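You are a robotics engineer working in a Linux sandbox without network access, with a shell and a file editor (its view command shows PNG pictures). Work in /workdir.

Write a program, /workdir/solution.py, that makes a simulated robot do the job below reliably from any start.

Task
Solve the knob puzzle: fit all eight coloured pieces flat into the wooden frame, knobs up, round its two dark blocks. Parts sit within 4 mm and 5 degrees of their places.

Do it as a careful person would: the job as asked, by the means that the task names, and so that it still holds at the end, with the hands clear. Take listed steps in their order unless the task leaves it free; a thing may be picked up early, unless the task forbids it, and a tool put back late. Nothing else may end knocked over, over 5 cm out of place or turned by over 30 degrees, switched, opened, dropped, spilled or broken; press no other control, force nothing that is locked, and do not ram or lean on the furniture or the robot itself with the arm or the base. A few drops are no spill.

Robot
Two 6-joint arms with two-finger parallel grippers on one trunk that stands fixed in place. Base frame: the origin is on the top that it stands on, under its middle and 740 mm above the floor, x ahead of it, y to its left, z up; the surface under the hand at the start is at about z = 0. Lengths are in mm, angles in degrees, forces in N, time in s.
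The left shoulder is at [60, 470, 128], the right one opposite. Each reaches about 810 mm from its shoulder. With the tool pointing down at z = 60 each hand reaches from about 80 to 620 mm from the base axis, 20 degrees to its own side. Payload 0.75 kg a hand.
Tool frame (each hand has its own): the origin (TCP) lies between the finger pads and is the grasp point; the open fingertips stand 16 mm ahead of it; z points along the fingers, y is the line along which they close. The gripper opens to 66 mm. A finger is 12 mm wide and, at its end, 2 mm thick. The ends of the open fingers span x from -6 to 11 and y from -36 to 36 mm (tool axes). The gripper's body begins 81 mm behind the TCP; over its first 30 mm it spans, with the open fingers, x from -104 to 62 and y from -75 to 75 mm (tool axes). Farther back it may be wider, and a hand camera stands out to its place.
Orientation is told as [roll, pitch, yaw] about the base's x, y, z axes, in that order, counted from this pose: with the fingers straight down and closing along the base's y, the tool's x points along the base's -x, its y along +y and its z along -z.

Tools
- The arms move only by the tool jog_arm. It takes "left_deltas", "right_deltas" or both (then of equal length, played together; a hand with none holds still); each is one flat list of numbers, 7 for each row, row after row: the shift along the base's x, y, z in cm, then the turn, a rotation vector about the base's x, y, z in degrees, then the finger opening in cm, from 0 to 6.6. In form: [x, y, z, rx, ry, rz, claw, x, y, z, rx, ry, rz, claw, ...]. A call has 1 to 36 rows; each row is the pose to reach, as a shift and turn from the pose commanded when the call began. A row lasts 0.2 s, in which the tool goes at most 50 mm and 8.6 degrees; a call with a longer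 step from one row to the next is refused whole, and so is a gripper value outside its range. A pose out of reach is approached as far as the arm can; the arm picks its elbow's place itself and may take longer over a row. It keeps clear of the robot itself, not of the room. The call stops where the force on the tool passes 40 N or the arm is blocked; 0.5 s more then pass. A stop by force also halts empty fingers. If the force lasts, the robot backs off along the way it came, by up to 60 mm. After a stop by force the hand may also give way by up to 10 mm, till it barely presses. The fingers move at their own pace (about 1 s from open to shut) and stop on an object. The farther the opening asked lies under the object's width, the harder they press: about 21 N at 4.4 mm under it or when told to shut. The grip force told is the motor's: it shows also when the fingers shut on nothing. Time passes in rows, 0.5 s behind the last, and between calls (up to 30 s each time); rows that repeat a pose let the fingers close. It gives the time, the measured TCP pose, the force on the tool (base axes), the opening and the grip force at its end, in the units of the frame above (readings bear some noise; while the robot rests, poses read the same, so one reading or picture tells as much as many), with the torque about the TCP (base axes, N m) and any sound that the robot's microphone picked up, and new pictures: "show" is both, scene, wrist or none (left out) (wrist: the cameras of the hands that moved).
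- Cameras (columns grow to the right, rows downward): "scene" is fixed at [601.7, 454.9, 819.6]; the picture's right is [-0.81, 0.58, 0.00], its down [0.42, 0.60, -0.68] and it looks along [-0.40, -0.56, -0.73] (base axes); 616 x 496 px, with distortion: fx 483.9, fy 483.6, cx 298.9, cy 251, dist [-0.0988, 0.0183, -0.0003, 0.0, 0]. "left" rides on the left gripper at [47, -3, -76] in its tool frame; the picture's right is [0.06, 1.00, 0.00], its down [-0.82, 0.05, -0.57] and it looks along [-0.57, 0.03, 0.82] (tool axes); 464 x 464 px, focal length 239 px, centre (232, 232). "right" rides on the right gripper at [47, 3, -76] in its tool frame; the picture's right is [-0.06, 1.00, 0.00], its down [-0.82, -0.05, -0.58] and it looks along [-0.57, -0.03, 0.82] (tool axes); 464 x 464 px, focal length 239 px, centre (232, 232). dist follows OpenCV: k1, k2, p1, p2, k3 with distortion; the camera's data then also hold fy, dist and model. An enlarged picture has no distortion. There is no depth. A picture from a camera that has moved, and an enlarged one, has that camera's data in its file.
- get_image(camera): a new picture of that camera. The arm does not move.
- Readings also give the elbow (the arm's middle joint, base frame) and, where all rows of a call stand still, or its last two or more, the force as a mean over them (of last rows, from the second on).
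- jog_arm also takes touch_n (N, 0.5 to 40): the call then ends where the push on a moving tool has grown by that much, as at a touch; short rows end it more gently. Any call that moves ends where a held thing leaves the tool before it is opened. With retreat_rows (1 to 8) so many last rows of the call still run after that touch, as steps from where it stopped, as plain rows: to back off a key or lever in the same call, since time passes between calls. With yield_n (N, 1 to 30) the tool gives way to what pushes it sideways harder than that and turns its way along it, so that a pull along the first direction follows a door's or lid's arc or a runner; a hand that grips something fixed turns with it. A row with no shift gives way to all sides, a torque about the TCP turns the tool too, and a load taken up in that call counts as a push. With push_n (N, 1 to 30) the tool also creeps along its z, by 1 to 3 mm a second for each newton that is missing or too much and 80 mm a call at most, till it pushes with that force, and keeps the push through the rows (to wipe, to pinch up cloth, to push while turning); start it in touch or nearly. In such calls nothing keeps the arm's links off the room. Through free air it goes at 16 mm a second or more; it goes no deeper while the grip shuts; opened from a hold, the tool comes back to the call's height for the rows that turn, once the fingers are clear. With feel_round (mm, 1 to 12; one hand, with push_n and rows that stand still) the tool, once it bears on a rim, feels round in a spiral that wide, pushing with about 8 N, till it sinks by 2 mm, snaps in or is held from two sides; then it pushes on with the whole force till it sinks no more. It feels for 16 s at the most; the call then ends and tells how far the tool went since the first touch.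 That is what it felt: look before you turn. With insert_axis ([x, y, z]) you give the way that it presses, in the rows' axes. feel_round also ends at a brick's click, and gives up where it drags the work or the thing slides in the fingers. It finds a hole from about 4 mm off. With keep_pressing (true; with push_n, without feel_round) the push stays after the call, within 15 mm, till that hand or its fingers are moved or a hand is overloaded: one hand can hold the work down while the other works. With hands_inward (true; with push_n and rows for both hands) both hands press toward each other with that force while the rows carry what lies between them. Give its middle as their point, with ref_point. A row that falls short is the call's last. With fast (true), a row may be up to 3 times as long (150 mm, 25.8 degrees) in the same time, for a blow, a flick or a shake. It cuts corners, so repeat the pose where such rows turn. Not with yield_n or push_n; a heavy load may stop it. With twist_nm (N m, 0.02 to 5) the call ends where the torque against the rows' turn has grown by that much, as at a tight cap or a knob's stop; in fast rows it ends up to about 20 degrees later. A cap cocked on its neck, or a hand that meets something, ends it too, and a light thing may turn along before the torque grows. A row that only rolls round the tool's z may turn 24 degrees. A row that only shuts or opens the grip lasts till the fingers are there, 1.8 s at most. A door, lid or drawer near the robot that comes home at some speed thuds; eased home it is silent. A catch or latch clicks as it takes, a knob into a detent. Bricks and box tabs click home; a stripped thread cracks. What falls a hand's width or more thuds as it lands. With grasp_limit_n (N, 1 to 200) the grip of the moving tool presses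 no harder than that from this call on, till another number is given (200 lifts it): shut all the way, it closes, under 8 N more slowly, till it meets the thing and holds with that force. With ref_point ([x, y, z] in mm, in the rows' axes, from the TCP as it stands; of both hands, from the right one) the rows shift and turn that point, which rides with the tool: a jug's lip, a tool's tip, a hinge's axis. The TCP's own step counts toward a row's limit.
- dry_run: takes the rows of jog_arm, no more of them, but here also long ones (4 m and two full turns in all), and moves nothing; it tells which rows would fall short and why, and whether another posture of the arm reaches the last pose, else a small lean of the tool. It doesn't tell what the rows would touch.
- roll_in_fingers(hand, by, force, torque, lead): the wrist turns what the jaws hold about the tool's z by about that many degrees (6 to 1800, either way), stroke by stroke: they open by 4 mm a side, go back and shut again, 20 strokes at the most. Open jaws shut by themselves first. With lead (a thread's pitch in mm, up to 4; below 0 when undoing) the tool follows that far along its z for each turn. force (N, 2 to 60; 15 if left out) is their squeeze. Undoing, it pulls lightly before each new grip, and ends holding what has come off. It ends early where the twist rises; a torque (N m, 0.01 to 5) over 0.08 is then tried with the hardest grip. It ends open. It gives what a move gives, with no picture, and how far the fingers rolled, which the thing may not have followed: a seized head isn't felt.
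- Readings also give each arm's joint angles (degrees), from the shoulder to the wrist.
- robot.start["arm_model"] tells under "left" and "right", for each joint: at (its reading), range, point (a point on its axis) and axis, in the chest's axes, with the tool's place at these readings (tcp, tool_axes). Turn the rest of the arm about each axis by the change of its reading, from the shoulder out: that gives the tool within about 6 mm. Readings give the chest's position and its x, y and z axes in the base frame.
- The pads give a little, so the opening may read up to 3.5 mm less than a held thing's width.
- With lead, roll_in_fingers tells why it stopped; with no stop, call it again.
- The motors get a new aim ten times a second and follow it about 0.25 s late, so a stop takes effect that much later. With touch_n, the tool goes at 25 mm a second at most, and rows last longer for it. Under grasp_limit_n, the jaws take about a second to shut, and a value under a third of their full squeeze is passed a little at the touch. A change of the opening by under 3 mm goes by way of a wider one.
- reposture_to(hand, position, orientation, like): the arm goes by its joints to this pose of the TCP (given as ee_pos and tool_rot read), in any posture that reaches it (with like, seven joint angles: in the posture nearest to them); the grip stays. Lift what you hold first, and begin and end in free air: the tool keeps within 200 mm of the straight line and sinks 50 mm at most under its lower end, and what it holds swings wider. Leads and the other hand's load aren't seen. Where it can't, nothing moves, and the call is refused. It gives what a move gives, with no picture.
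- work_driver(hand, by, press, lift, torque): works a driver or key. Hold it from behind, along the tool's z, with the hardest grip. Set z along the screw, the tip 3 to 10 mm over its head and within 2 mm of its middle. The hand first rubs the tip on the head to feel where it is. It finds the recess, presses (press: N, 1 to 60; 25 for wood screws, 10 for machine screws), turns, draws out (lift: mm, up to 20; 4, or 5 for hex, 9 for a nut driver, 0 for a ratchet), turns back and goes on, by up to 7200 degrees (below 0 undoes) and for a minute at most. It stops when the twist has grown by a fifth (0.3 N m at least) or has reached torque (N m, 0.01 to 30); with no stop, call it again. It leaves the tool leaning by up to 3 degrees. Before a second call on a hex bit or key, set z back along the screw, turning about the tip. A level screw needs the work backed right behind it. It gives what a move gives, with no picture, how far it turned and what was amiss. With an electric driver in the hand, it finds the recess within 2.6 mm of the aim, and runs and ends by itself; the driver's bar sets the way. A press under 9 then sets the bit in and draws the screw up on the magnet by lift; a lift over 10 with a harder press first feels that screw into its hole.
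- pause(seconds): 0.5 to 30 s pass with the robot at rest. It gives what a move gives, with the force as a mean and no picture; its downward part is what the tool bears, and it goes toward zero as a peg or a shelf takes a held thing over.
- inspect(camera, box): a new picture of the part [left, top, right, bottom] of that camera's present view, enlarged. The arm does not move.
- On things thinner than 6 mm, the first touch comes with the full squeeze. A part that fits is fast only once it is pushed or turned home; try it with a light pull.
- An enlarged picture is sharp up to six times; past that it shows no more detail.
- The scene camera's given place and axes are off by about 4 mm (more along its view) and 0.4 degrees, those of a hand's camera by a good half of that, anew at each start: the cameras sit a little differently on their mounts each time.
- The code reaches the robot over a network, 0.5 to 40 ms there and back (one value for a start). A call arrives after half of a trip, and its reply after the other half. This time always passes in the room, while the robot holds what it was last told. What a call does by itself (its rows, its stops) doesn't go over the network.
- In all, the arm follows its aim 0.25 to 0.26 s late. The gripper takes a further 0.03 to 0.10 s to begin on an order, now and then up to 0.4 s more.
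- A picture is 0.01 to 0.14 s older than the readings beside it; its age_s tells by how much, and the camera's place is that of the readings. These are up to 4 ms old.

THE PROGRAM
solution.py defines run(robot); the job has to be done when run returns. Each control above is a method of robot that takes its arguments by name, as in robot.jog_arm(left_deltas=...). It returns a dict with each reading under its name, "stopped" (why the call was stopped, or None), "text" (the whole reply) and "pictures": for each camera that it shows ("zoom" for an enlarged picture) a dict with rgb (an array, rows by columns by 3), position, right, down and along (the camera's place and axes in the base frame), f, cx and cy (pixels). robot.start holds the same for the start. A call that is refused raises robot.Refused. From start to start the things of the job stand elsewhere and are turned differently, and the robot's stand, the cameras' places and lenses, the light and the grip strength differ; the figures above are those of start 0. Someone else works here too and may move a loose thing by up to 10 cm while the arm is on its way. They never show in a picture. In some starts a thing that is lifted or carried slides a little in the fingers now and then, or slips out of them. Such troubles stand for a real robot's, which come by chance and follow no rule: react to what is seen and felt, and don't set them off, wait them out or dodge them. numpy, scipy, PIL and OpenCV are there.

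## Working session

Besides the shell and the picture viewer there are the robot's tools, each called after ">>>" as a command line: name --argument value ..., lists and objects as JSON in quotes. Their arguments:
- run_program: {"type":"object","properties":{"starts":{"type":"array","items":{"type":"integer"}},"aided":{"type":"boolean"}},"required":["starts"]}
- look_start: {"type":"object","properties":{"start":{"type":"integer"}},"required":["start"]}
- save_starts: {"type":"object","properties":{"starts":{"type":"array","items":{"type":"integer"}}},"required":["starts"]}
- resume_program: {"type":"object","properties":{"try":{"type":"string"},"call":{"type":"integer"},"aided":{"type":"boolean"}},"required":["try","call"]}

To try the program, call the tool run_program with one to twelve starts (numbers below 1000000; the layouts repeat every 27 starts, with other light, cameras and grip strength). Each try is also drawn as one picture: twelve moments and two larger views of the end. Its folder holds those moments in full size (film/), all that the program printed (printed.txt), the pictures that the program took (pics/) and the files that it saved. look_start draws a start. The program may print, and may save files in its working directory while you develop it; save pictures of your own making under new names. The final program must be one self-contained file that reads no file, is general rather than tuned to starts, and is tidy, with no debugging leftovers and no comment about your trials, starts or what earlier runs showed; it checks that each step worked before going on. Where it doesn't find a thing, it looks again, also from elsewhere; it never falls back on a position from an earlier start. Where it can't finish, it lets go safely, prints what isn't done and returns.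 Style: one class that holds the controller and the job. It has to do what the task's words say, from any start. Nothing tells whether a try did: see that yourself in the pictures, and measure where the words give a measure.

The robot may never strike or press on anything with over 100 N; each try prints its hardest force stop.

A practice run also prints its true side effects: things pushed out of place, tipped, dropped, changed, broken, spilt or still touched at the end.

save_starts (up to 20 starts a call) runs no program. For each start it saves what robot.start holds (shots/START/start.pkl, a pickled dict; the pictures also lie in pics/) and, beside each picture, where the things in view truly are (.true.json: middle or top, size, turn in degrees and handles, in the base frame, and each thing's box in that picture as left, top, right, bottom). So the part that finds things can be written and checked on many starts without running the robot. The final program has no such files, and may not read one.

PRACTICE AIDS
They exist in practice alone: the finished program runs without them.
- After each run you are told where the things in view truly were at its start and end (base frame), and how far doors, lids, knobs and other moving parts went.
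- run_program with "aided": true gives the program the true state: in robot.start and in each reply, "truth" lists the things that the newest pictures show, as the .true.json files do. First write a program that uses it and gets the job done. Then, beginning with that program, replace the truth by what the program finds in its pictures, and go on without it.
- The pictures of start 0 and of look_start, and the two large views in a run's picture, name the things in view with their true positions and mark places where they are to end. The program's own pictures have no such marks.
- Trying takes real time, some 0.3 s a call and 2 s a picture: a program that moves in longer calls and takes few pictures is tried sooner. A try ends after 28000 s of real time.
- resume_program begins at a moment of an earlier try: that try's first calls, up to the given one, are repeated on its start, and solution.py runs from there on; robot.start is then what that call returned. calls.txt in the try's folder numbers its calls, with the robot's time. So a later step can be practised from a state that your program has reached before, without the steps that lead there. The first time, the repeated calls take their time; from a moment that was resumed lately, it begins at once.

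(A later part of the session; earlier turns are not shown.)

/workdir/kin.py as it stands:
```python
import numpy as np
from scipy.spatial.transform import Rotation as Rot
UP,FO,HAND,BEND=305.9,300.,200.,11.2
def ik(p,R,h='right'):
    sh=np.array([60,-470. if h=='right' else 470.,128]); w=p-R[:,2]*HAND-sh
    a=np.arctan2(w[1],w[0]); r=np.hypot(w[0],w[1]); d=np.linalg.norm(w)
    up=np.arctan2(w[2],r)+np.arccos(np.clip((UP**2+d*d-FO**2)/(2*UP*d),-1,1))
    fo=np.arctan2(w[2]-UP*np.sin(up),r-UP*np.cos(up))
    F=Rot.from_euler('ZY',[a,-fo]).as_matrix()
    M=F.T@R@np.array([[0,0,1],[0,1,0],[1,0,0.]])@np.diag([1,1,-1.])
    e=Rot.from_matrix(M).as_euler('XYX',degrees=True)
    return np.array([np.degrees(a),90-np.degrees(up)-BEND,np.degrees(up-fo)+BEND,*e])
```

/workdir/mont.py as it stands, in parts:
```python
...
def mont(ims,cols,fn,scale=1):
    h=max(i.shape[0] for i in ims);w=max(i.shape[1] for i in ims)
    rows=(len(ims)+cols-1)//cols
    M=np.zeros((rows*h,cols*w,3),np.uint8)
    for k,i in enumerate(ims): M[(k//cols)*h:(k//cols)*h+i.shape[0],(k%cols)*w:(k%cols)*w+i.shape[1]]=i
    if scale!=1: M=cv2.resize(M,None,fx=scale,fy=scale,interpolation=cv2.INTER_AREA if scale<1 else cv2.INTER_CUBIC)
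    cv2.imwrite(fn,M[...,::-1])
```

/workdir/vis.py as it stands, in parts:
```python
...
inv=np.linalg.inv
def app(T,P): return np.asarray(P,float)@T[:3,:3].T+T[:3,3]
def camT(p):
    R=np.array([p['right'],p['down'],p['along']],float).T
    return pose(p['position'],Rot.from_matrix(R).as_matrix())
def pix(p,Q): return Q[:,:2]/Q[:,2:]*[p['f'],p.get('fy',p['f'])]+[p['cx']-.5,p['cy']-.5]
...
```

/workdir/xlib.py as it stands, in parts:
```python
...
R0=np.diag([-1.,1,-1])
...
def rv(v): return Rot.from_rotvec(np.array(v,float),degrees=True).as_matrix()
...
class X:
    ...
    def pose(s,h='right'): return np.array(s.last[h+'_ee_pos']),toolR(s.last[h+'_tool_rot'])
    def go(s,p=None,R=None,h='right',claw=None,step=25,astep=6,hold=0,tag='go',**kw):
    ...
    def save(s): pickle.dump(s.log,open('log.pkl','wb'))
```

View /workdir/pics/a.png

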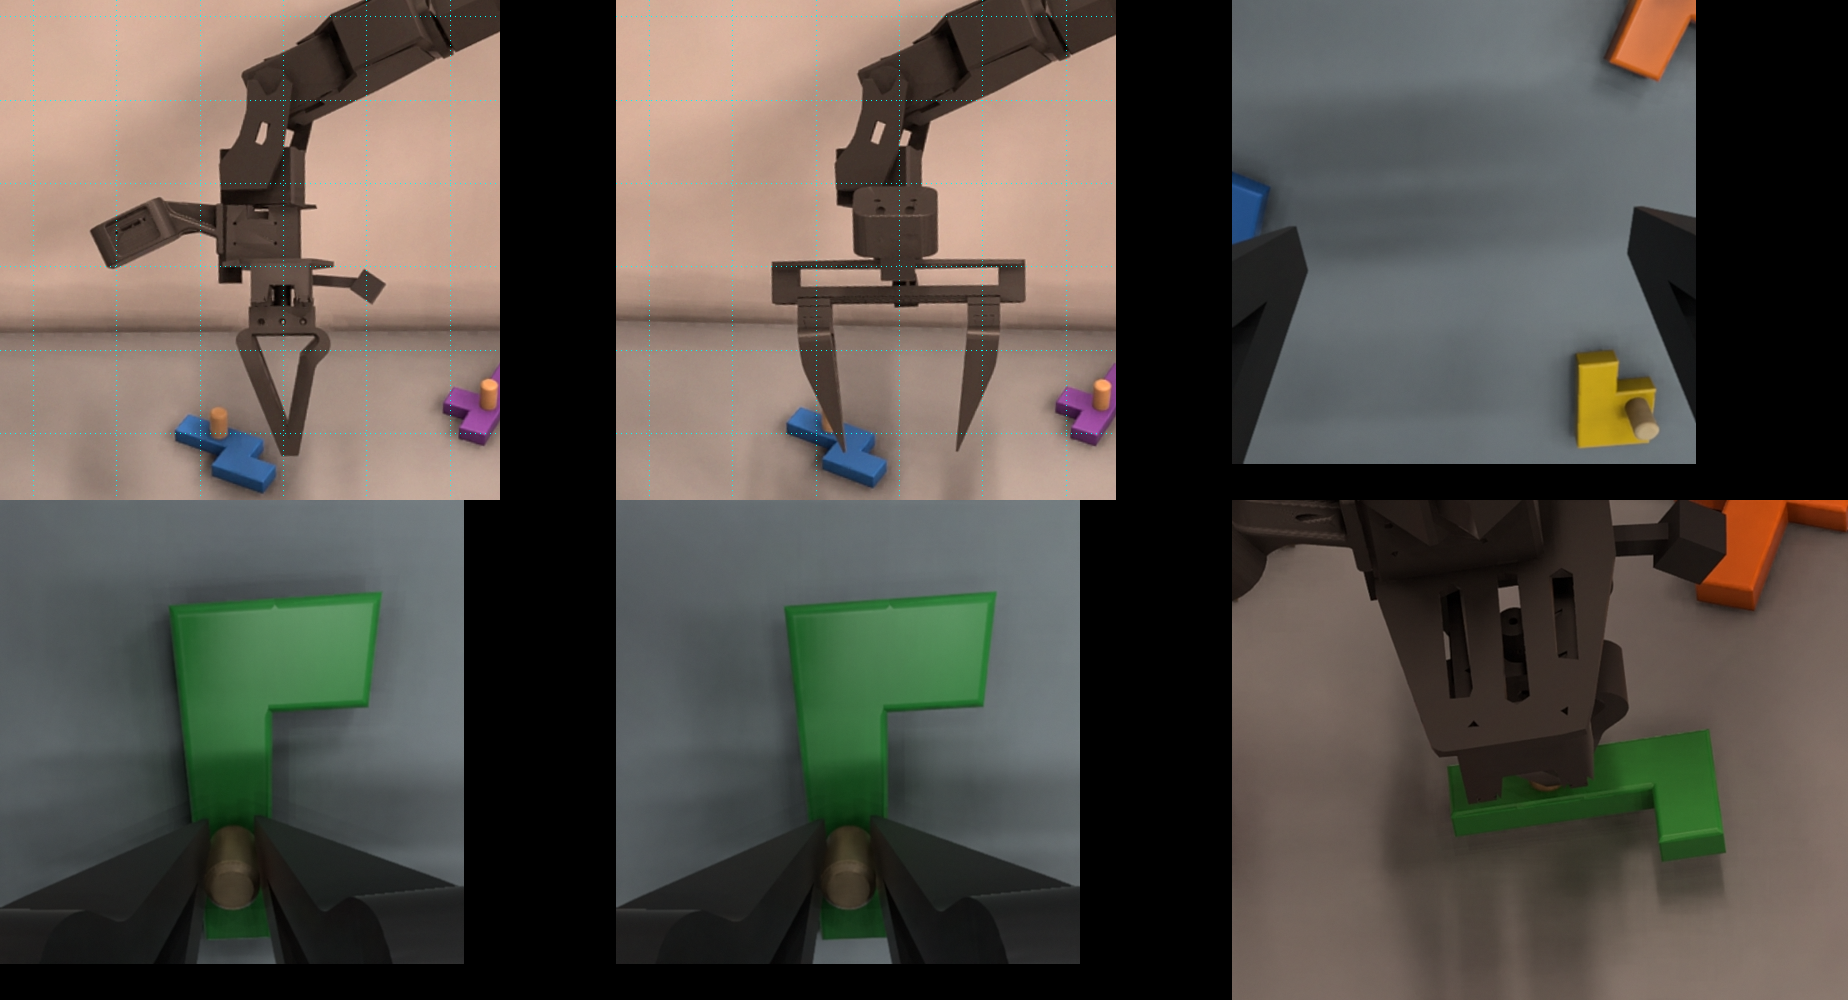

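```bash
cd /workdir; cat >> kin.py <<'E'
def fk(q,h='right'):
    sh=np.array([60,-470. if h=='right' else 470.,128]); a=np.radians(q[0]); up=np.radians(90-q[1]-BEND); fo=np.radians(90-q[1]-q[2])
    F=Rot.from_euler('ZY',[a,-fo]).as_matrix()
    R=F@Rot.from_euler('XYX',q[3:],degrees=True).as_matrix()@(np.array([[0,0,1],[0,1,0],[1,0,0.]])@np.diag([1,1,-1.])).T
    return sh+UP*np.array([np.cos(up)*np.cos(a),np.cos(up)*np.sin(a),np.sin(up)])+FO*F[:,0]+HAND*R[:,2],R
E
cat > solution.py <<'E'
import sys; sys.path.insert(0,'/workdir')
from xlib import *
import kin
def run(robot):
    x=X(robot)
    x.cmd['right']=(x.cmd['right'][0],R0)
    out=[]
    for r in (230,400,570):
        Y=rv([0,0,35]); p0=np.array([60,-470,80.])+Y@[r,0,0]
        x.go(p0,Y@R0,hold=1); q0=kin.ik(p0,Y@R0)
        seq=np.r_[np.arange(0,1.51,.1),np.arange(1.4,-1.51,-.1),np.arange(-1.4,1.01,.1)]
        for d in seq:
            q=q0+d*np.array([1,1,-1,1,1,1]); rr=x.go(*kin.fk(q),step=50)
            out.append((r,d,*(kin.ik(*x.pose())-q0),*rr['right_ft_force']))
    np.save('sweep.npy',np.array(out))
E
cat > plot.py <<'E'
import numpy as np,cv2
def plot(series,w=300,h=300,xl=(-2,2),yl=(-2,2),title=''):
    im=np.full((h,w,3),255,np.uint8); f=lambda x,y:(int((x-xl[0])/(xl[1]-xl[0])*w),int(h-(y-yl[0])/(yl[1]-yl[0])*h))
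    for g in np.arange(np.ceil(xl[0]),xl[1],max(.5,round((xl[1]-xl[0])/10))): cv2.line(im,f(g,yl[0]),f(g,yl[1]),(220,220,220))
    for g in np.arange(np.ceil(yl[0]),yl[1],max(.5,round((yl[1]-yl[0])/10))): cv2.line(im,f(xl[0],g),f(xl[1],g),(220,220,220) if g else (150,150,150))
    for (X,Y),c in zip(series,[(255,0,0),(0,150,0),(0,0,255),(0,0,0),(200,120,0),(200,0,200)]):
        P=[f(a,b) for a,b in zip(X,Y)]
        for a,b in zip(P,P[1:]): cv2.line(im,a,b,c,1,cv2.LINE_AA)
    cv2.putText(im,title,(4,14),0,.45,(0,0,0)); cv2.rectangle(im,(0,0),(w-1,h-1),(0,0,0)); return im
E
```

```text
(no output)
```

>>> run_program --starts '[1,18]' --aided true

```text
start 1: the program ran to its end; ended at 164 s after 216 calls; force stops 0; side effects: none; picture: runs/010_start1/film.png
truly, at the start (base frame, mm): wooden puzzle frame middle [191.0, -211.0, 9.0], turned 90.0 degrees; red puzzle piece middle [475.0, -17.0, 16.0], turned 68.0 degrees; blue puzzle piece middle [420.0, -450.0, 16.0], turned 63.0 degrees; yellow puzzle piece middle [516.0, -262.0, 16.0], turned -87.0 degrees; green puzzle piece middle [403.0, -113.0, 16.0], turned 1.0 degrees; orange puzzle piece middle [338.0, -244.0, 16.0], turned 158.0 degrees; pink puzzle piece middle [546.0, -138.0, 16.0], turned 108.0 degrees; purple puzzle piece middle [242.0, -506.0, 16.0], turned -26.0 degrees; white puzzle piece middle [251.0, 107.0, 16.0], turned -164.0 degrees; control board leaflet middle [614.0, 490.0, 133.0], turned -90.0 degrees; red fuse middle [361.0, 303.0, 19.0], turned -90.0 degrees; green terminal block middle [413.0, 297.0, 20.0], turned -90.0 degrees; purple stepper driver middle [415.0, 649.0, 12.0], turned -180.0 degrees; blue fuse middle [361.0, 275.0, 19.0], turned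 -90.0 degrees; green terminal block middle [413.0, 255.0, 20.0], turned -90.0 degrees; black relay middle [335.0, 680.0, 18.0], turned -96.0 degrees
truly, at the end (base frame, mm): wooden puzzle frame middle [191.0, -211.0, 9.0], turned 90.0 degrees; red puzzle piece middle [475.0, -17.0, 16.0], turned 68.0 degrees; blue puzzle piece middle [420.0, -450.0, 16.0], turned 63.0 degrees; yellow puzzle piece middle [516.0, -262.0, 16.0], turned -87.0 degrees; green puzzle piece middle [403.0, -113.0, 16.0], turned 1.0 degrees; orange puzzle piece middle [338.0, -244.0, 16.0], turned 158.0 degrees; pink puzzle piece middle [546.0, -138.0, 16.0], turned 108.0 degrees; purple puzzle piece middle [242.0, -506.0, 16.0], turned -26.0 degrees; white puzzle piece middle [251.0, 107.0, 16.0], turned -164.0 degrees; control board leaflet middle [614.0, 490.0, 133.0], turned -90.0 degrees; red fuse middle [361.0, 303.0, 19.0], turned -90.0 degrees; green terminal block middle [413.0, 297.0, 20.0], turned -90.0 degrees; purple stepper driver middle [415.0, 649.0, 12.0], turned -180.0 degrees; blue fuse middle [361.0, 275.0, 19.0], turned -90.0 degrees; green terminal block middle [413.0, 255.0, 20.0], turned -90.0 degrees; black relay middle [335.0, 680.0, 18.0], turned -96.0 degrees

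start 18: the program ran to its end; ended at 169 s after 216 calls; force stops 0; side effects: none; picture: runs/010_start18/film.png
truly, at the start (base frame, mm): wooden puzzle frame middle [367.0, -206.0, 9.0], turned -164.0 degrees; red puzzle piece middle [148.0, 98.0, 16.0], turned -71.0 degrees; blue puzzle piece middle [400.0, -402.0, 16.0], turned -26.0 degrees; yellow puzzle piece middle [149.0, -244.0, 16.0], turned 83.0 degrees; green puzzle piece middle [224.0, -107.0, 16.0], turned -84.0 degrees; orange puzzle piece middle [260.0, -489.0, 16.0], turned -41.0 degrees; pink puzzle piece middle [143.0, -98.0, 16.0], turned -31.0 degrees; purple puzzle piece middle [221.0, -360.0, 16.0], turned -59.0 degrees; white puzzle piece middle [333.0, 33.0, 16.0], turned -163.0 degrees; control board leaflet middle [514.0, 490.0, 133.0], turned -90.0 degrees; green terminal block middle [313.0, 297.0, 20.0], turned -90.0 degrees; purple stepper driver middle [315.0, 649.0, 12.0], turned -180.0 degrees; red fuse middle [261.0, 303.0, 19.0], turned -90.0 degrees; green terminal block middle [313.0, 255.0, 20.0], turned -90.0 degrees; blue fuse middle [261.0, 275.0, 19.0], turned -90.0 degrees; pink parts holder middle [285.0, 255.0, 8.0], turned -90.0 degrees
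truly, at the end (base frame, mm): wooden puzzle frame middle [367.0, -206.0, 9.0], turned -164.0 degrees; red puzzle piece middle [148.0, 98.0, 16.0], turned -71.0 degrees; blue puzzle piece middle [400.0, -402.0, 16.0], turned -26.0 degrees; yellow puzzle piece middle [149.0, -244.0, 16.0], turned 83.0 degrees; green puzzle piece middle [224.0, -107.0, 16.0], turned -84.0 degrees; orange puzzle piece middle [260.0, -489.0, 16.0], turned -41.0 degrees; pink puzzle piece middle [143.0, -98.0, 16.0], turned -31.0 degrees; purple puzzle piece middle [221.0, -360.0, 16.0], turned -59.0 degrees; white puzzle piece middle [333.0, 33.0, 16.0], turned -163.0 degrees; control board leaflet middle [514.0, 490.0, 133.0], turned -90.0 degrees; green terminal block middle [313.0, 297.0, 20.0], turned -90.0 degrees; purple stepper driver middle [315.0, 649.0, 12.0], turned -180.0 degrees; red fuse middle [261.0, 303.0, 19.0], turned -90.0 degrees; green terminal block middle [313.0, 255.0, 20.0], turned -90.0 degrees; blue fuse middle [261.0, 275.0, 19.0], turned -90.0 degrees; pink parts holder middle [285.0, 255.0, 8.0], turned -90.0 degrees
```

```bash
cd /workdir; python3 -c "
from plot import *; from mont import mont
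ims=[]
for s in (1,18):
    D=np.load(f'runs/010_start{s}/sweep.npy')
    for j,sg in enumerate([1,1,-1,1,1,1]):
        ims.append(plot([(D[D[:,0]==r,1]*sg,D[D[:,0]==r,1]*sg-D[D[:,0]==r,2+j]) for r in (230,400,570)],300,400,(-1.6,1.6),(-1.5,1.5),f's{s} J{j} cmd-meas vs cmd'))
mont(ims,6,'pics/a.png')
"
```

```text
(no output)
```

View /workdir/pics/a.png

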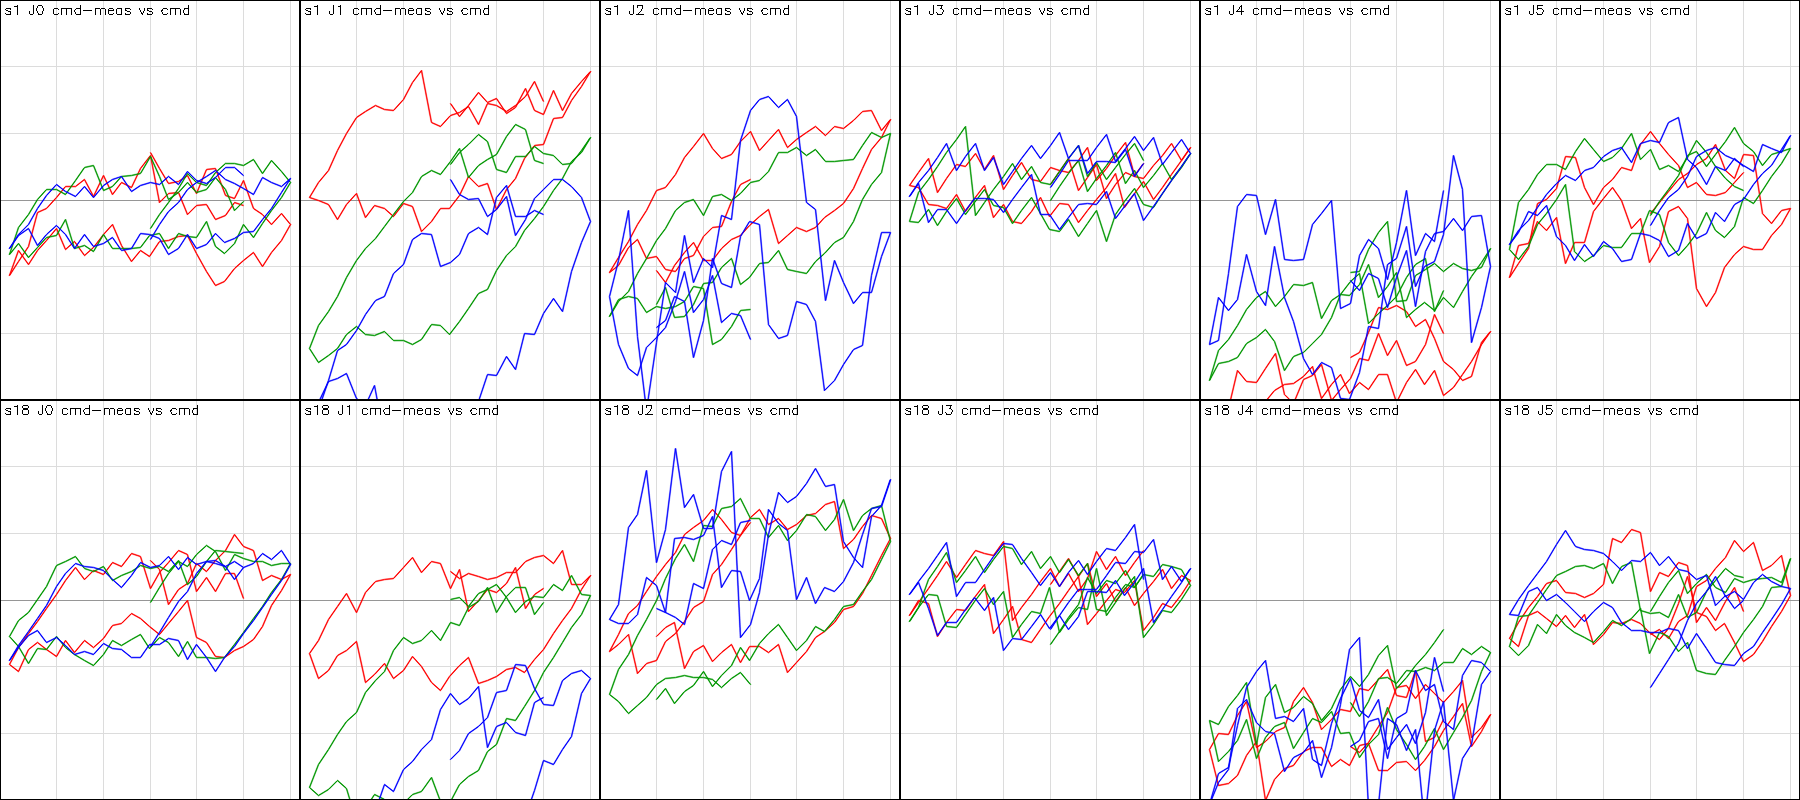

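```bash
cd /workdir; cat > solution.py <<'E'
import sys; sys.path.insert(0,'/workdir')
from xlib import *
import kin
def run(robot):
    x=X(robot)
    x.cmd['right']=(x.cmd['right'][0],R0)
    out=[]
    p0=np.array([460,-470,80.])
    x.go(p0,R0,hold=1); q0=kin.ik(p0,R0)
    def rec(m,r): out.append((m,*(x.cmd['right'][0]-p0),*(x.pose()[0]-p0),*(kin.ik(*x.pose())-q0),*r['right_ft_force'],*r['right_wrist_torque'],r['t']))
    for i in range(20): x.last=robot.pause(seconds=1); rec(0,x.last)
    for i in range(30): rec(1,x.go())
    for i in range(30): rec(2,x.go(p0+[0,.02*(i%2),0]))
    for i in range(30): rec(3,x.go(p0+[0,.5*(i%2),0]))
    for i in range(100): rec(4,x.go(p0+[0,.08*i,0]))
    for i in range(40): rec(5,x.go(p0+[0,8+.2*i,0],hold=5))
    np.save('sweep.npy',np.array(out))
E
```

```text
(no output)
```

>>> run_program --starts '[18]' --aided true

```text
start 18: the program ran to its end; ended at 246 s after 251 calls; force stops 0; side effects: none; picture: runs/011_start18/film.png
truly, at the start (base frame, mm): wooden puzzle frame middle [367.0, -206.0, 9.0], turned -164.0 degrees; red puzzle piece middle [148.0, 98.0, 16.0], turned -71.0 degrees; blue puzzle piece middle [400.0, -402.0, 16.0], turned -26.0 degrees; yellow puzzle piece middle [149.0, -244.0, 16.0], turned 83.0 degrees; green puzzle piece middle [224.0, -107.0, 16.0], turned -84.0 degrees; orange puzzle piece middle [260.0, -489.0, 16.0], turned -41.0 degrees; pink puzzle piece middle [143.0, -98.0, 16.0], turned -31.0 degrees; purple puzzle piece middle [221.0, -360.0, 16.0], turned -59.0 degrees; white puzzle piece middle [333.0, 33.0, 16.0], turned -163.0 degrees; control board leaflet middle [514.0, 490.0, 133.0], turned -90.0 degrees; green terminal block middle [313.0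, 297.0, 20.0], turned -90.0 degrees; purple stepper driver middle [315.0, 649.0, 12.0], turned -180.0 degrees; red fuse middle [261.0, 303.0, 19.0], turned -90.0 degrees; green terminal block middle [313.0, 255.0, 20.0], turned -90.0 degrees; blue fuse middle [261.0, 275.0, 19.0], turned -90.0 degrees; pink parts holder middle [285.0, 255.0, 8.0], turned -90.0 degrees
truly, at the end (base frame, mm): wooden puzzle frame middle [367.0, -206.0, 9.0], turned -164.0 degrees; red puzzle piece middle [148.0, 98.0, 16.0], turned -71.0 degrees; blue puzzle piece middle [400.0, -402.0, 16.0], turned -26.0 degrees; yellow puzzle piece middle [149.0, -244.0, 16.0], turned 83.0 degrees; green puzzle piece middle [224.0, -107.0, 16.0], turned -84.0 degrees; orange puzzle piece middle [260.0, -489.0, 16.0], turned -41.0 degrees; pink puzzle piece middle [143.0, -98.0, 16.0], turned -31.0 degrees; purple puzzle piece middle [221.0, -360.0, 16.0], turned -59.0 degrees; white puzzle piece middle [333.0, 33.0, 16.0], turned -163.0 degrees; control board leaflet middle [514.0, 490.0, 133.0], turned -90.0 degrees; green terminal block middle [313.0, 297.0, 20.0], turned -90.0 degrees; purple stepper driver middle [315.0, 649.0, 12.0], turned -180.0 degrees; red fuse middle [261.0, 303.0, 19.0], turned -90.0 degrees; green terminal block middle [313.0, 255.0, 20.0], turned -90.0 degrees; blue fuse middle [261.0, 275.0, 19.0], turned -90.0 degrees; pink parts holder middle [285.0, 255.0, 8.0], turned -90.0 degrees
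```

```bash
cd /workdir; python3 -c "
from plot import *; from mont import mont
D=np.load('runs/011_start18/sweep.npy'); n=np.arange(len(D))
a=plot([(n,D[:,4]-D[0,4]),(n,D[:,5]-D[:,2]-D[0,5]),(n,D[:,6]-D[0,6]),(n,D[:,0]/2-4)],1500,400,(0,250),(-5,3),'meas-cmd xyz')
b=plot([(n,(D[:,7+j]-D[0,7+j])*5) for j in range(6)],1500,400,(0,250),(-4,6),'joints x5')
c=plot([(n,D[:,13+j]) for j in range(3)],1500,250,(0,250),(-5,5),'force')
cv2.imwrite('pics/a.png',np.vstack([a,b,c])[...,::-1]); print(np.diff(D[:,-1])[::12])
"
```

```text
[1.5 1.5 0.8 0.8 0.8 0.8 0.8 0.8 0.8 0.8 0.8 0.8 0.8 0.8 0.8 0.8 0.8 0.8
 1.8 1.8 1.8]
```

View /workdir/pics/a.png

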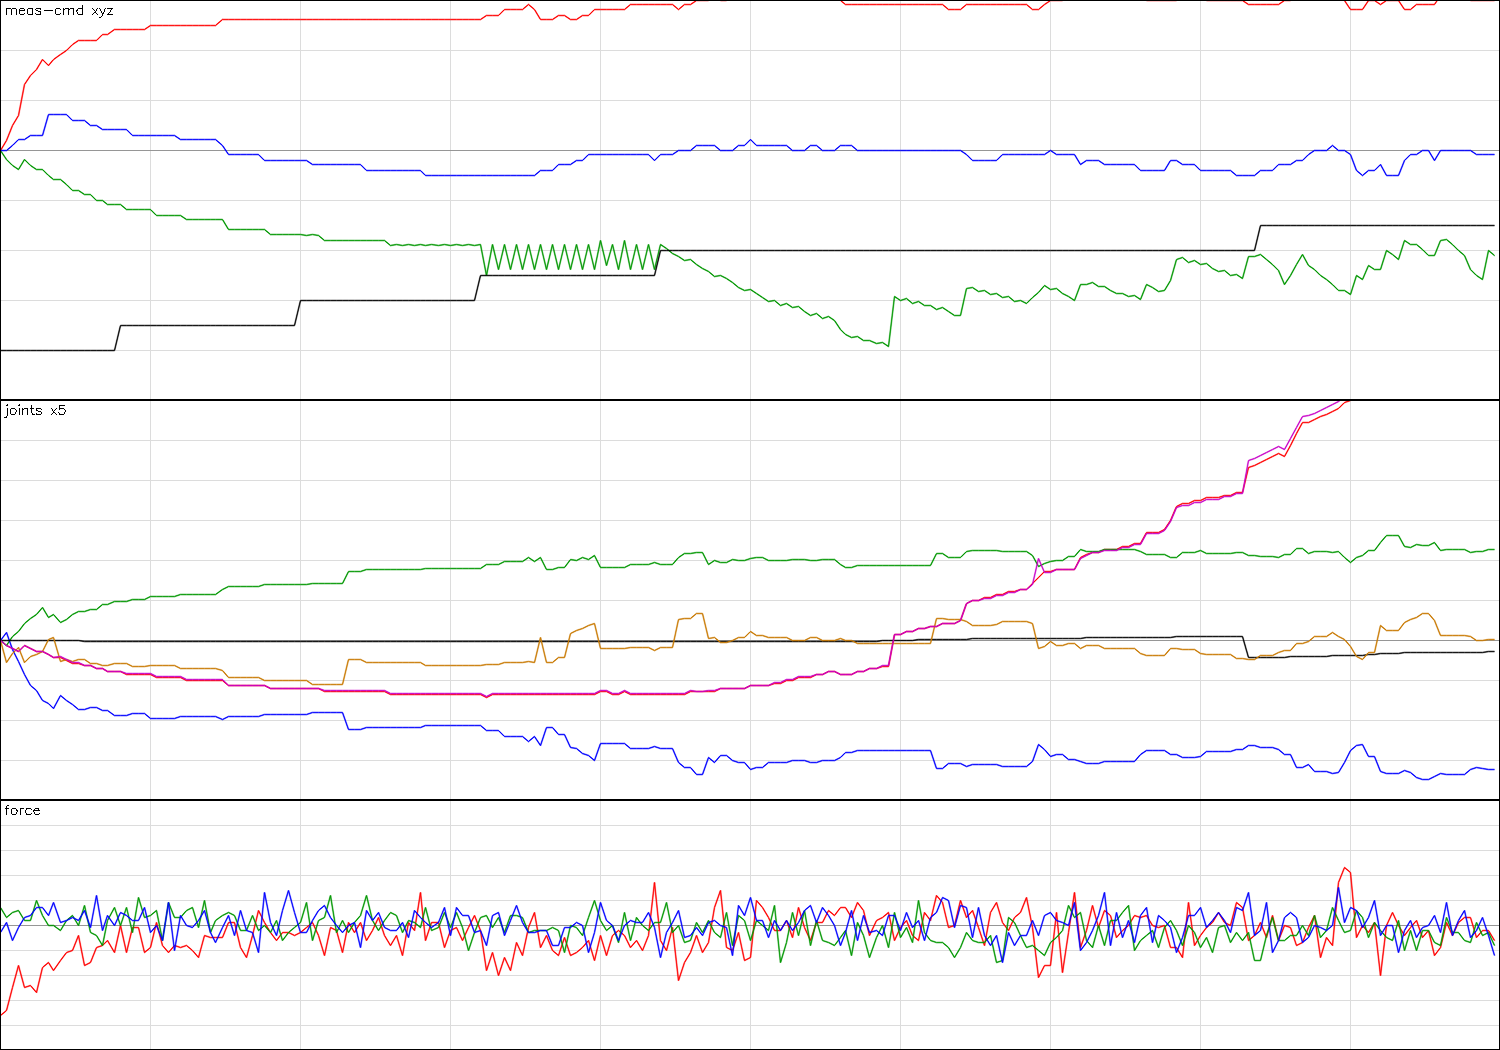

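```bash
cd /workdir
cat > t5.py <<'E'
from vis import *
from xlib import toolR
import pickle
np.set_printoptions(suppress=True,linewidth=200,precision=3)
for h in ('left','right'):
  out=[];M=[]
  for s in range(27):
    d=pickle.load(open(f'shots/{s}/start.pkl','rb')); p=d['pictures'][h]
    am=d['arm_model'][h]; C=pose(d['chest position'],np.array(d['chest axes']).T)
    Tt=pose(d[h+'_ee_pos'],C[:3,:3]@np.array(am['tool_axes']).T); mount=inv(Tt)@camT(p); M.append(np.r_[mount[:3,3],mount[:3,:3].ravel()])
    g=cv2.resize(p['rgb'].max(2).astype(np.float32),None,fx=4,fy=4,interpolation=cv2.INTER_CUBIC)
    n,lab=cv2.connectedComponents(cv2.morphologyEx((g<58).astype(np.uint8),cv2.MORPH_OPEN,np.ones((3,3))))
    row=[];w=d[h+'_opening']
    for sg in (-1,1):
        u,v=pix(p,app(inv(mount),[[6,sg*(w/2+8),-5]]))[0]*4
        yy,xx=np.nonzero(lab==lab[int(v),int(u)]); k=(abs(xx-u)<200)&(abs(yy-v)<200); xx,yy=xx[k],yy[k]
        for sc in (-yy-sg*xx*.8,-sg*xx):
            i=sc>=sc.max()-1; uv=np.array([xx[i].mean(),yy[i].mean()])/4+.125
            ray=mount[:3,:3]@np.r_[(uv-232)/p['f'],1]; row+=[*(mount[:3,3]+ray*(16-mount[2,3])/ray[2])[:2]]
    out.append(row+[w])
  out=np.array(out); M=np.array(M); print(h,np.median(M,0),M.std(0)); ok=abs(out-np.median(out,0)).max(1)<8; print(ok.sum(),out[ok].mean(0),out[ok].std(0))
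E
python3 t5.py
```

```text
left [ 47.284  -2.772 -76.809   0.06   -0.817  -0.574   0.998   0.049   0.034  -0.     -0.575   0.818] [0.703 0.686 0.164 0.001 0.    0.    0.    0.001 0.001 0.001 0.    0.   ]
21 [  7.749 -34.041  -1.449 -33.923   7.728  33.391  -1.984  33.51   66.043] [1.381 1.516 1.247 1.573 1.521 2.164 1.418 1.852 0.122]
right [ 47.229   2.461 -76.089  -0.06   -0.817  -0.574   0.998  -0.049  -0.034  -0.     -0.575   0.818] [1.194 1.23  0.191 0.001 0.    0.    0.    0.001 0.001 0.001 0.    0.   ]
26 [  7.94  -33.022  -1.775 -33.121   7.99   33.681  -0.946  33.615  65.973] [1.652 1.96  1.795 1.768 1.698 2.309 2.161 2.213 0.156]
```

```bash
cd /workdir && ls -la && cat kin.py && cat xlib.py
```

```text
total 246148
drwxr-xr-x  7 agent agent      4096 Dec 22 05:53 .
drwxr-xr-x 22 root  root       4096 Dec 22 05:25 ..
drwxr-xr-x  2 agent agent      4096 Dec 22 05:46 __pycache__
-rw-r--r--  1 agent agent 251943069 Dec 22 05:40 cal.pkl
-rw-r--r--  1 agent agent      1514 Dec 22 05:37 col.py
-rw-r--r--  1 agent agent      1095 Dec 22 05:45 kin.py
-rw-r--r--  1 agent agent       460 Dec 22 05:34 mont.py
drwxr-xr-x  2 agent agent      4096 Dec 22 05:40 pics
-rw-r--r--  1 agent agent       779 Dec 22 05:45 plot.py
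-rw-r--r--  1 agent agent      1355 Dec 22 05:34 puz.py
-rw-r--r--  1 agent agent       796 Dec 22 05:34 rect.py
drwxr-xr-x 14 agent agent      4096 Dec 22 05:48 runs
drwxr-xr-x 29 agent agent      4096 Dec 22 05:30 shots
-rw-r--r--  1 agent agent       752 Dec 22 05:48 solution.py
drwxr-xr-x  3 agent agent      4096 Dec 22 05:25 start0
-rw-r--r--  1 agent agent       994 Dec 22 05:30 survey.py
-rw-r--r--  1 agent agent       860 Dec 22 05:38 t1.py
-rw-r--r--  1 agent agent      2286 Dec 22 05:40 t2.py
-rw-r--r--  1 agent agent      1765 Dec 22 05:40 t3.py
-rw-r--r--  1 agent agent       920 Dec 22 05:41 t4.py
-rw-r--r--  1 agent agent      1300 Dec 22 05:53 t5.py
-rw-r--r--  1 agent agent     10823 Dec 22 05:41 vis.py
-rw-r--r--  1 agent agent       643 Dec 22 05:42 walls.py
-rw-r--r--  1 agent agent      2269 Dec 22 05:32 xlib.py
import numpy as np
from scipy.spatial.transform import Rotation as Rot
UP,FO,HAND,BEND=305.9,300.,200.,11.2
def ik(p,R,h='right'):
    sh=np.array([60,-470. if h=='right' else 470.,128]); w=p-R[:,2]*HAND-sh
    a=np.arctan2(w[1],w[0]); r=np.hypot(w[0],w[1]); d=np.linalg.norm(w)
    up=np.arctan2(w[2],r)+np.arccos(np.clip((UP**2+d*d-FO**2)/(2*UP*d),-1,1))
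    fo=np.arctan2(w[2]-UP*np.sin(up),r-UP*np.cos(up))
    F=Rot.from_euler('ZY',[a,-fo]).as_matrix()
    M=F.T@R@np.array([[0,0,1],[0,1,0],[1,0,0.]])@np.diag([1,1,-1.])
    e=Rot.from_matrix(M).as_euler('XYX',degrees=True)
    return np.array([np.degrees(a),90-np.degrees(up)-BEND,np.degrees(up-fo)+BEND,*e])
def fk(q,h='right'):
    sh=np.array([60,-470. if h=='right' else 470.,128]); a=np.radians(q[0]); up=np.radians(90-q[1]-BEND); fo=np.radians(90-q[1]-q[2])
    F=Rot.from_euler('ZY',[a,-fo]).as_matrix()
    R=F@Rot.from_euler('XYX',q[3:],degrees=True).as_matrix()@(np.array([[0,0,1],[0,1,0],[1,0,0.]])@np.diag([1,1,-1.])).T
    return sh+UP*np.array([np.cos(up)*np.cos(a),np.cos(up)*np.sin(a),np.sin(up)])+FO*F[:,0]+HAND*R[:,2],R
import numpy as np, pickle, cv2
from scipy.spatial.transform import Rotation as Rot
R0=np.diag([-1.,1,-1])
def toolR(rpy): return Rot.from_euler('xyz',rpy,degrees=True).as_matrix()@R0
def rv(v): return Rot.from_rotvec(np.array(v,float),degrees=True).as_matrix()
def logR(R): return Rot.from_matrix(R).as_rotvec(degrees=True)
def proj(cam,P):
    P=np.atleast_2d(np.array(P,float))-np.array(cam['position'])
    x=P@cam['right'];y=P@cam['down'];z=P@cam['along']
    x=x/z;y=y/z
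    if 'dist' in cam and cam['dist'] is not None:
        k1,k2,p1,p2,k3=cam['dist'];r2=x*x+y*y;g=1+k1*r2+k2*r2*r2+k3*r2**3
        x,y=x*g+2*p1*x*y+p2*(r2+2*x*x),y*g+p1*(r2+2*y*y)+2*p2*x*y
    return np.c_[cam['f']*x+cam['cx'],cam.get('fy',cam['f'])*y+cam['cy']]
class X:
    def __init__(s,robot):
        s.r=robot; s.last=robot.start; s.log=[('start',robot.start)]
        s.cmd={h:(np.array(s.last[h+'_ee_pos']),toolR(s.last[h+'_tool_rot'])) for h in ('left','right')}
        s.claw={'left':6.6,'right':6.6}
    def pose(s,h='right'): return np.array(s.last[h+'_ee_pos']),toolR(s.last[h+'_tool_rot'])
    def go(s,p=None,R=None,h='right',claw=None,step=25,astep=6,hold=0,tag='go',**kw):
        p0,Rr=s.cmd[h]
        p=p0 if p is None else np.array(p,float); R=Rr if R is None else R
        if claw is not None: s.claw[h]=claw
        d=p-p0; w=logR(R@Rr.T)
        n=int(max(1,np.ceil(np.linalg.norm(d)/step),np.ceil(np.linalg.norm(w)/astep)))
        k=0
        while k<n:
            m=min(n-k,30)
            rows=[]
            for i in list(range(1,m+1))+([m]*hold if k+m==n else []):
                rows+=[*(d*i/n/10),*(w*i/n),s.claw[h]]
            k+=m
            r=s.r.jog_arm(**{h+'_deltas':[float(x) for x in rows]},**kw)
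        s.cmd[h]=(p,R); s.last=r
        r['cmd']=(p,R); s.log.append((tag,r))
        return r
    def zoom(s,cam,box,tag='zoom'):
        r=s.r.inspect(camera=cam,box=[int(round(b)) for b in box]); r['state']={k:v for k,v in s.last.items() if k!='pictures'}; s.log.append((tag,r)); return r['pictures']['zoom']
    def pic(s,cam,tag='pic'):
        r=s.r.get_image(camera=cam); r['state']={k:v for k,v in s.last.items() if k!='pictures'}; s.log.append((tag,r)); return r['pictures'][cam]
    def save(s): pickle.dump(s.log,open('log.pkl','wb'))
```

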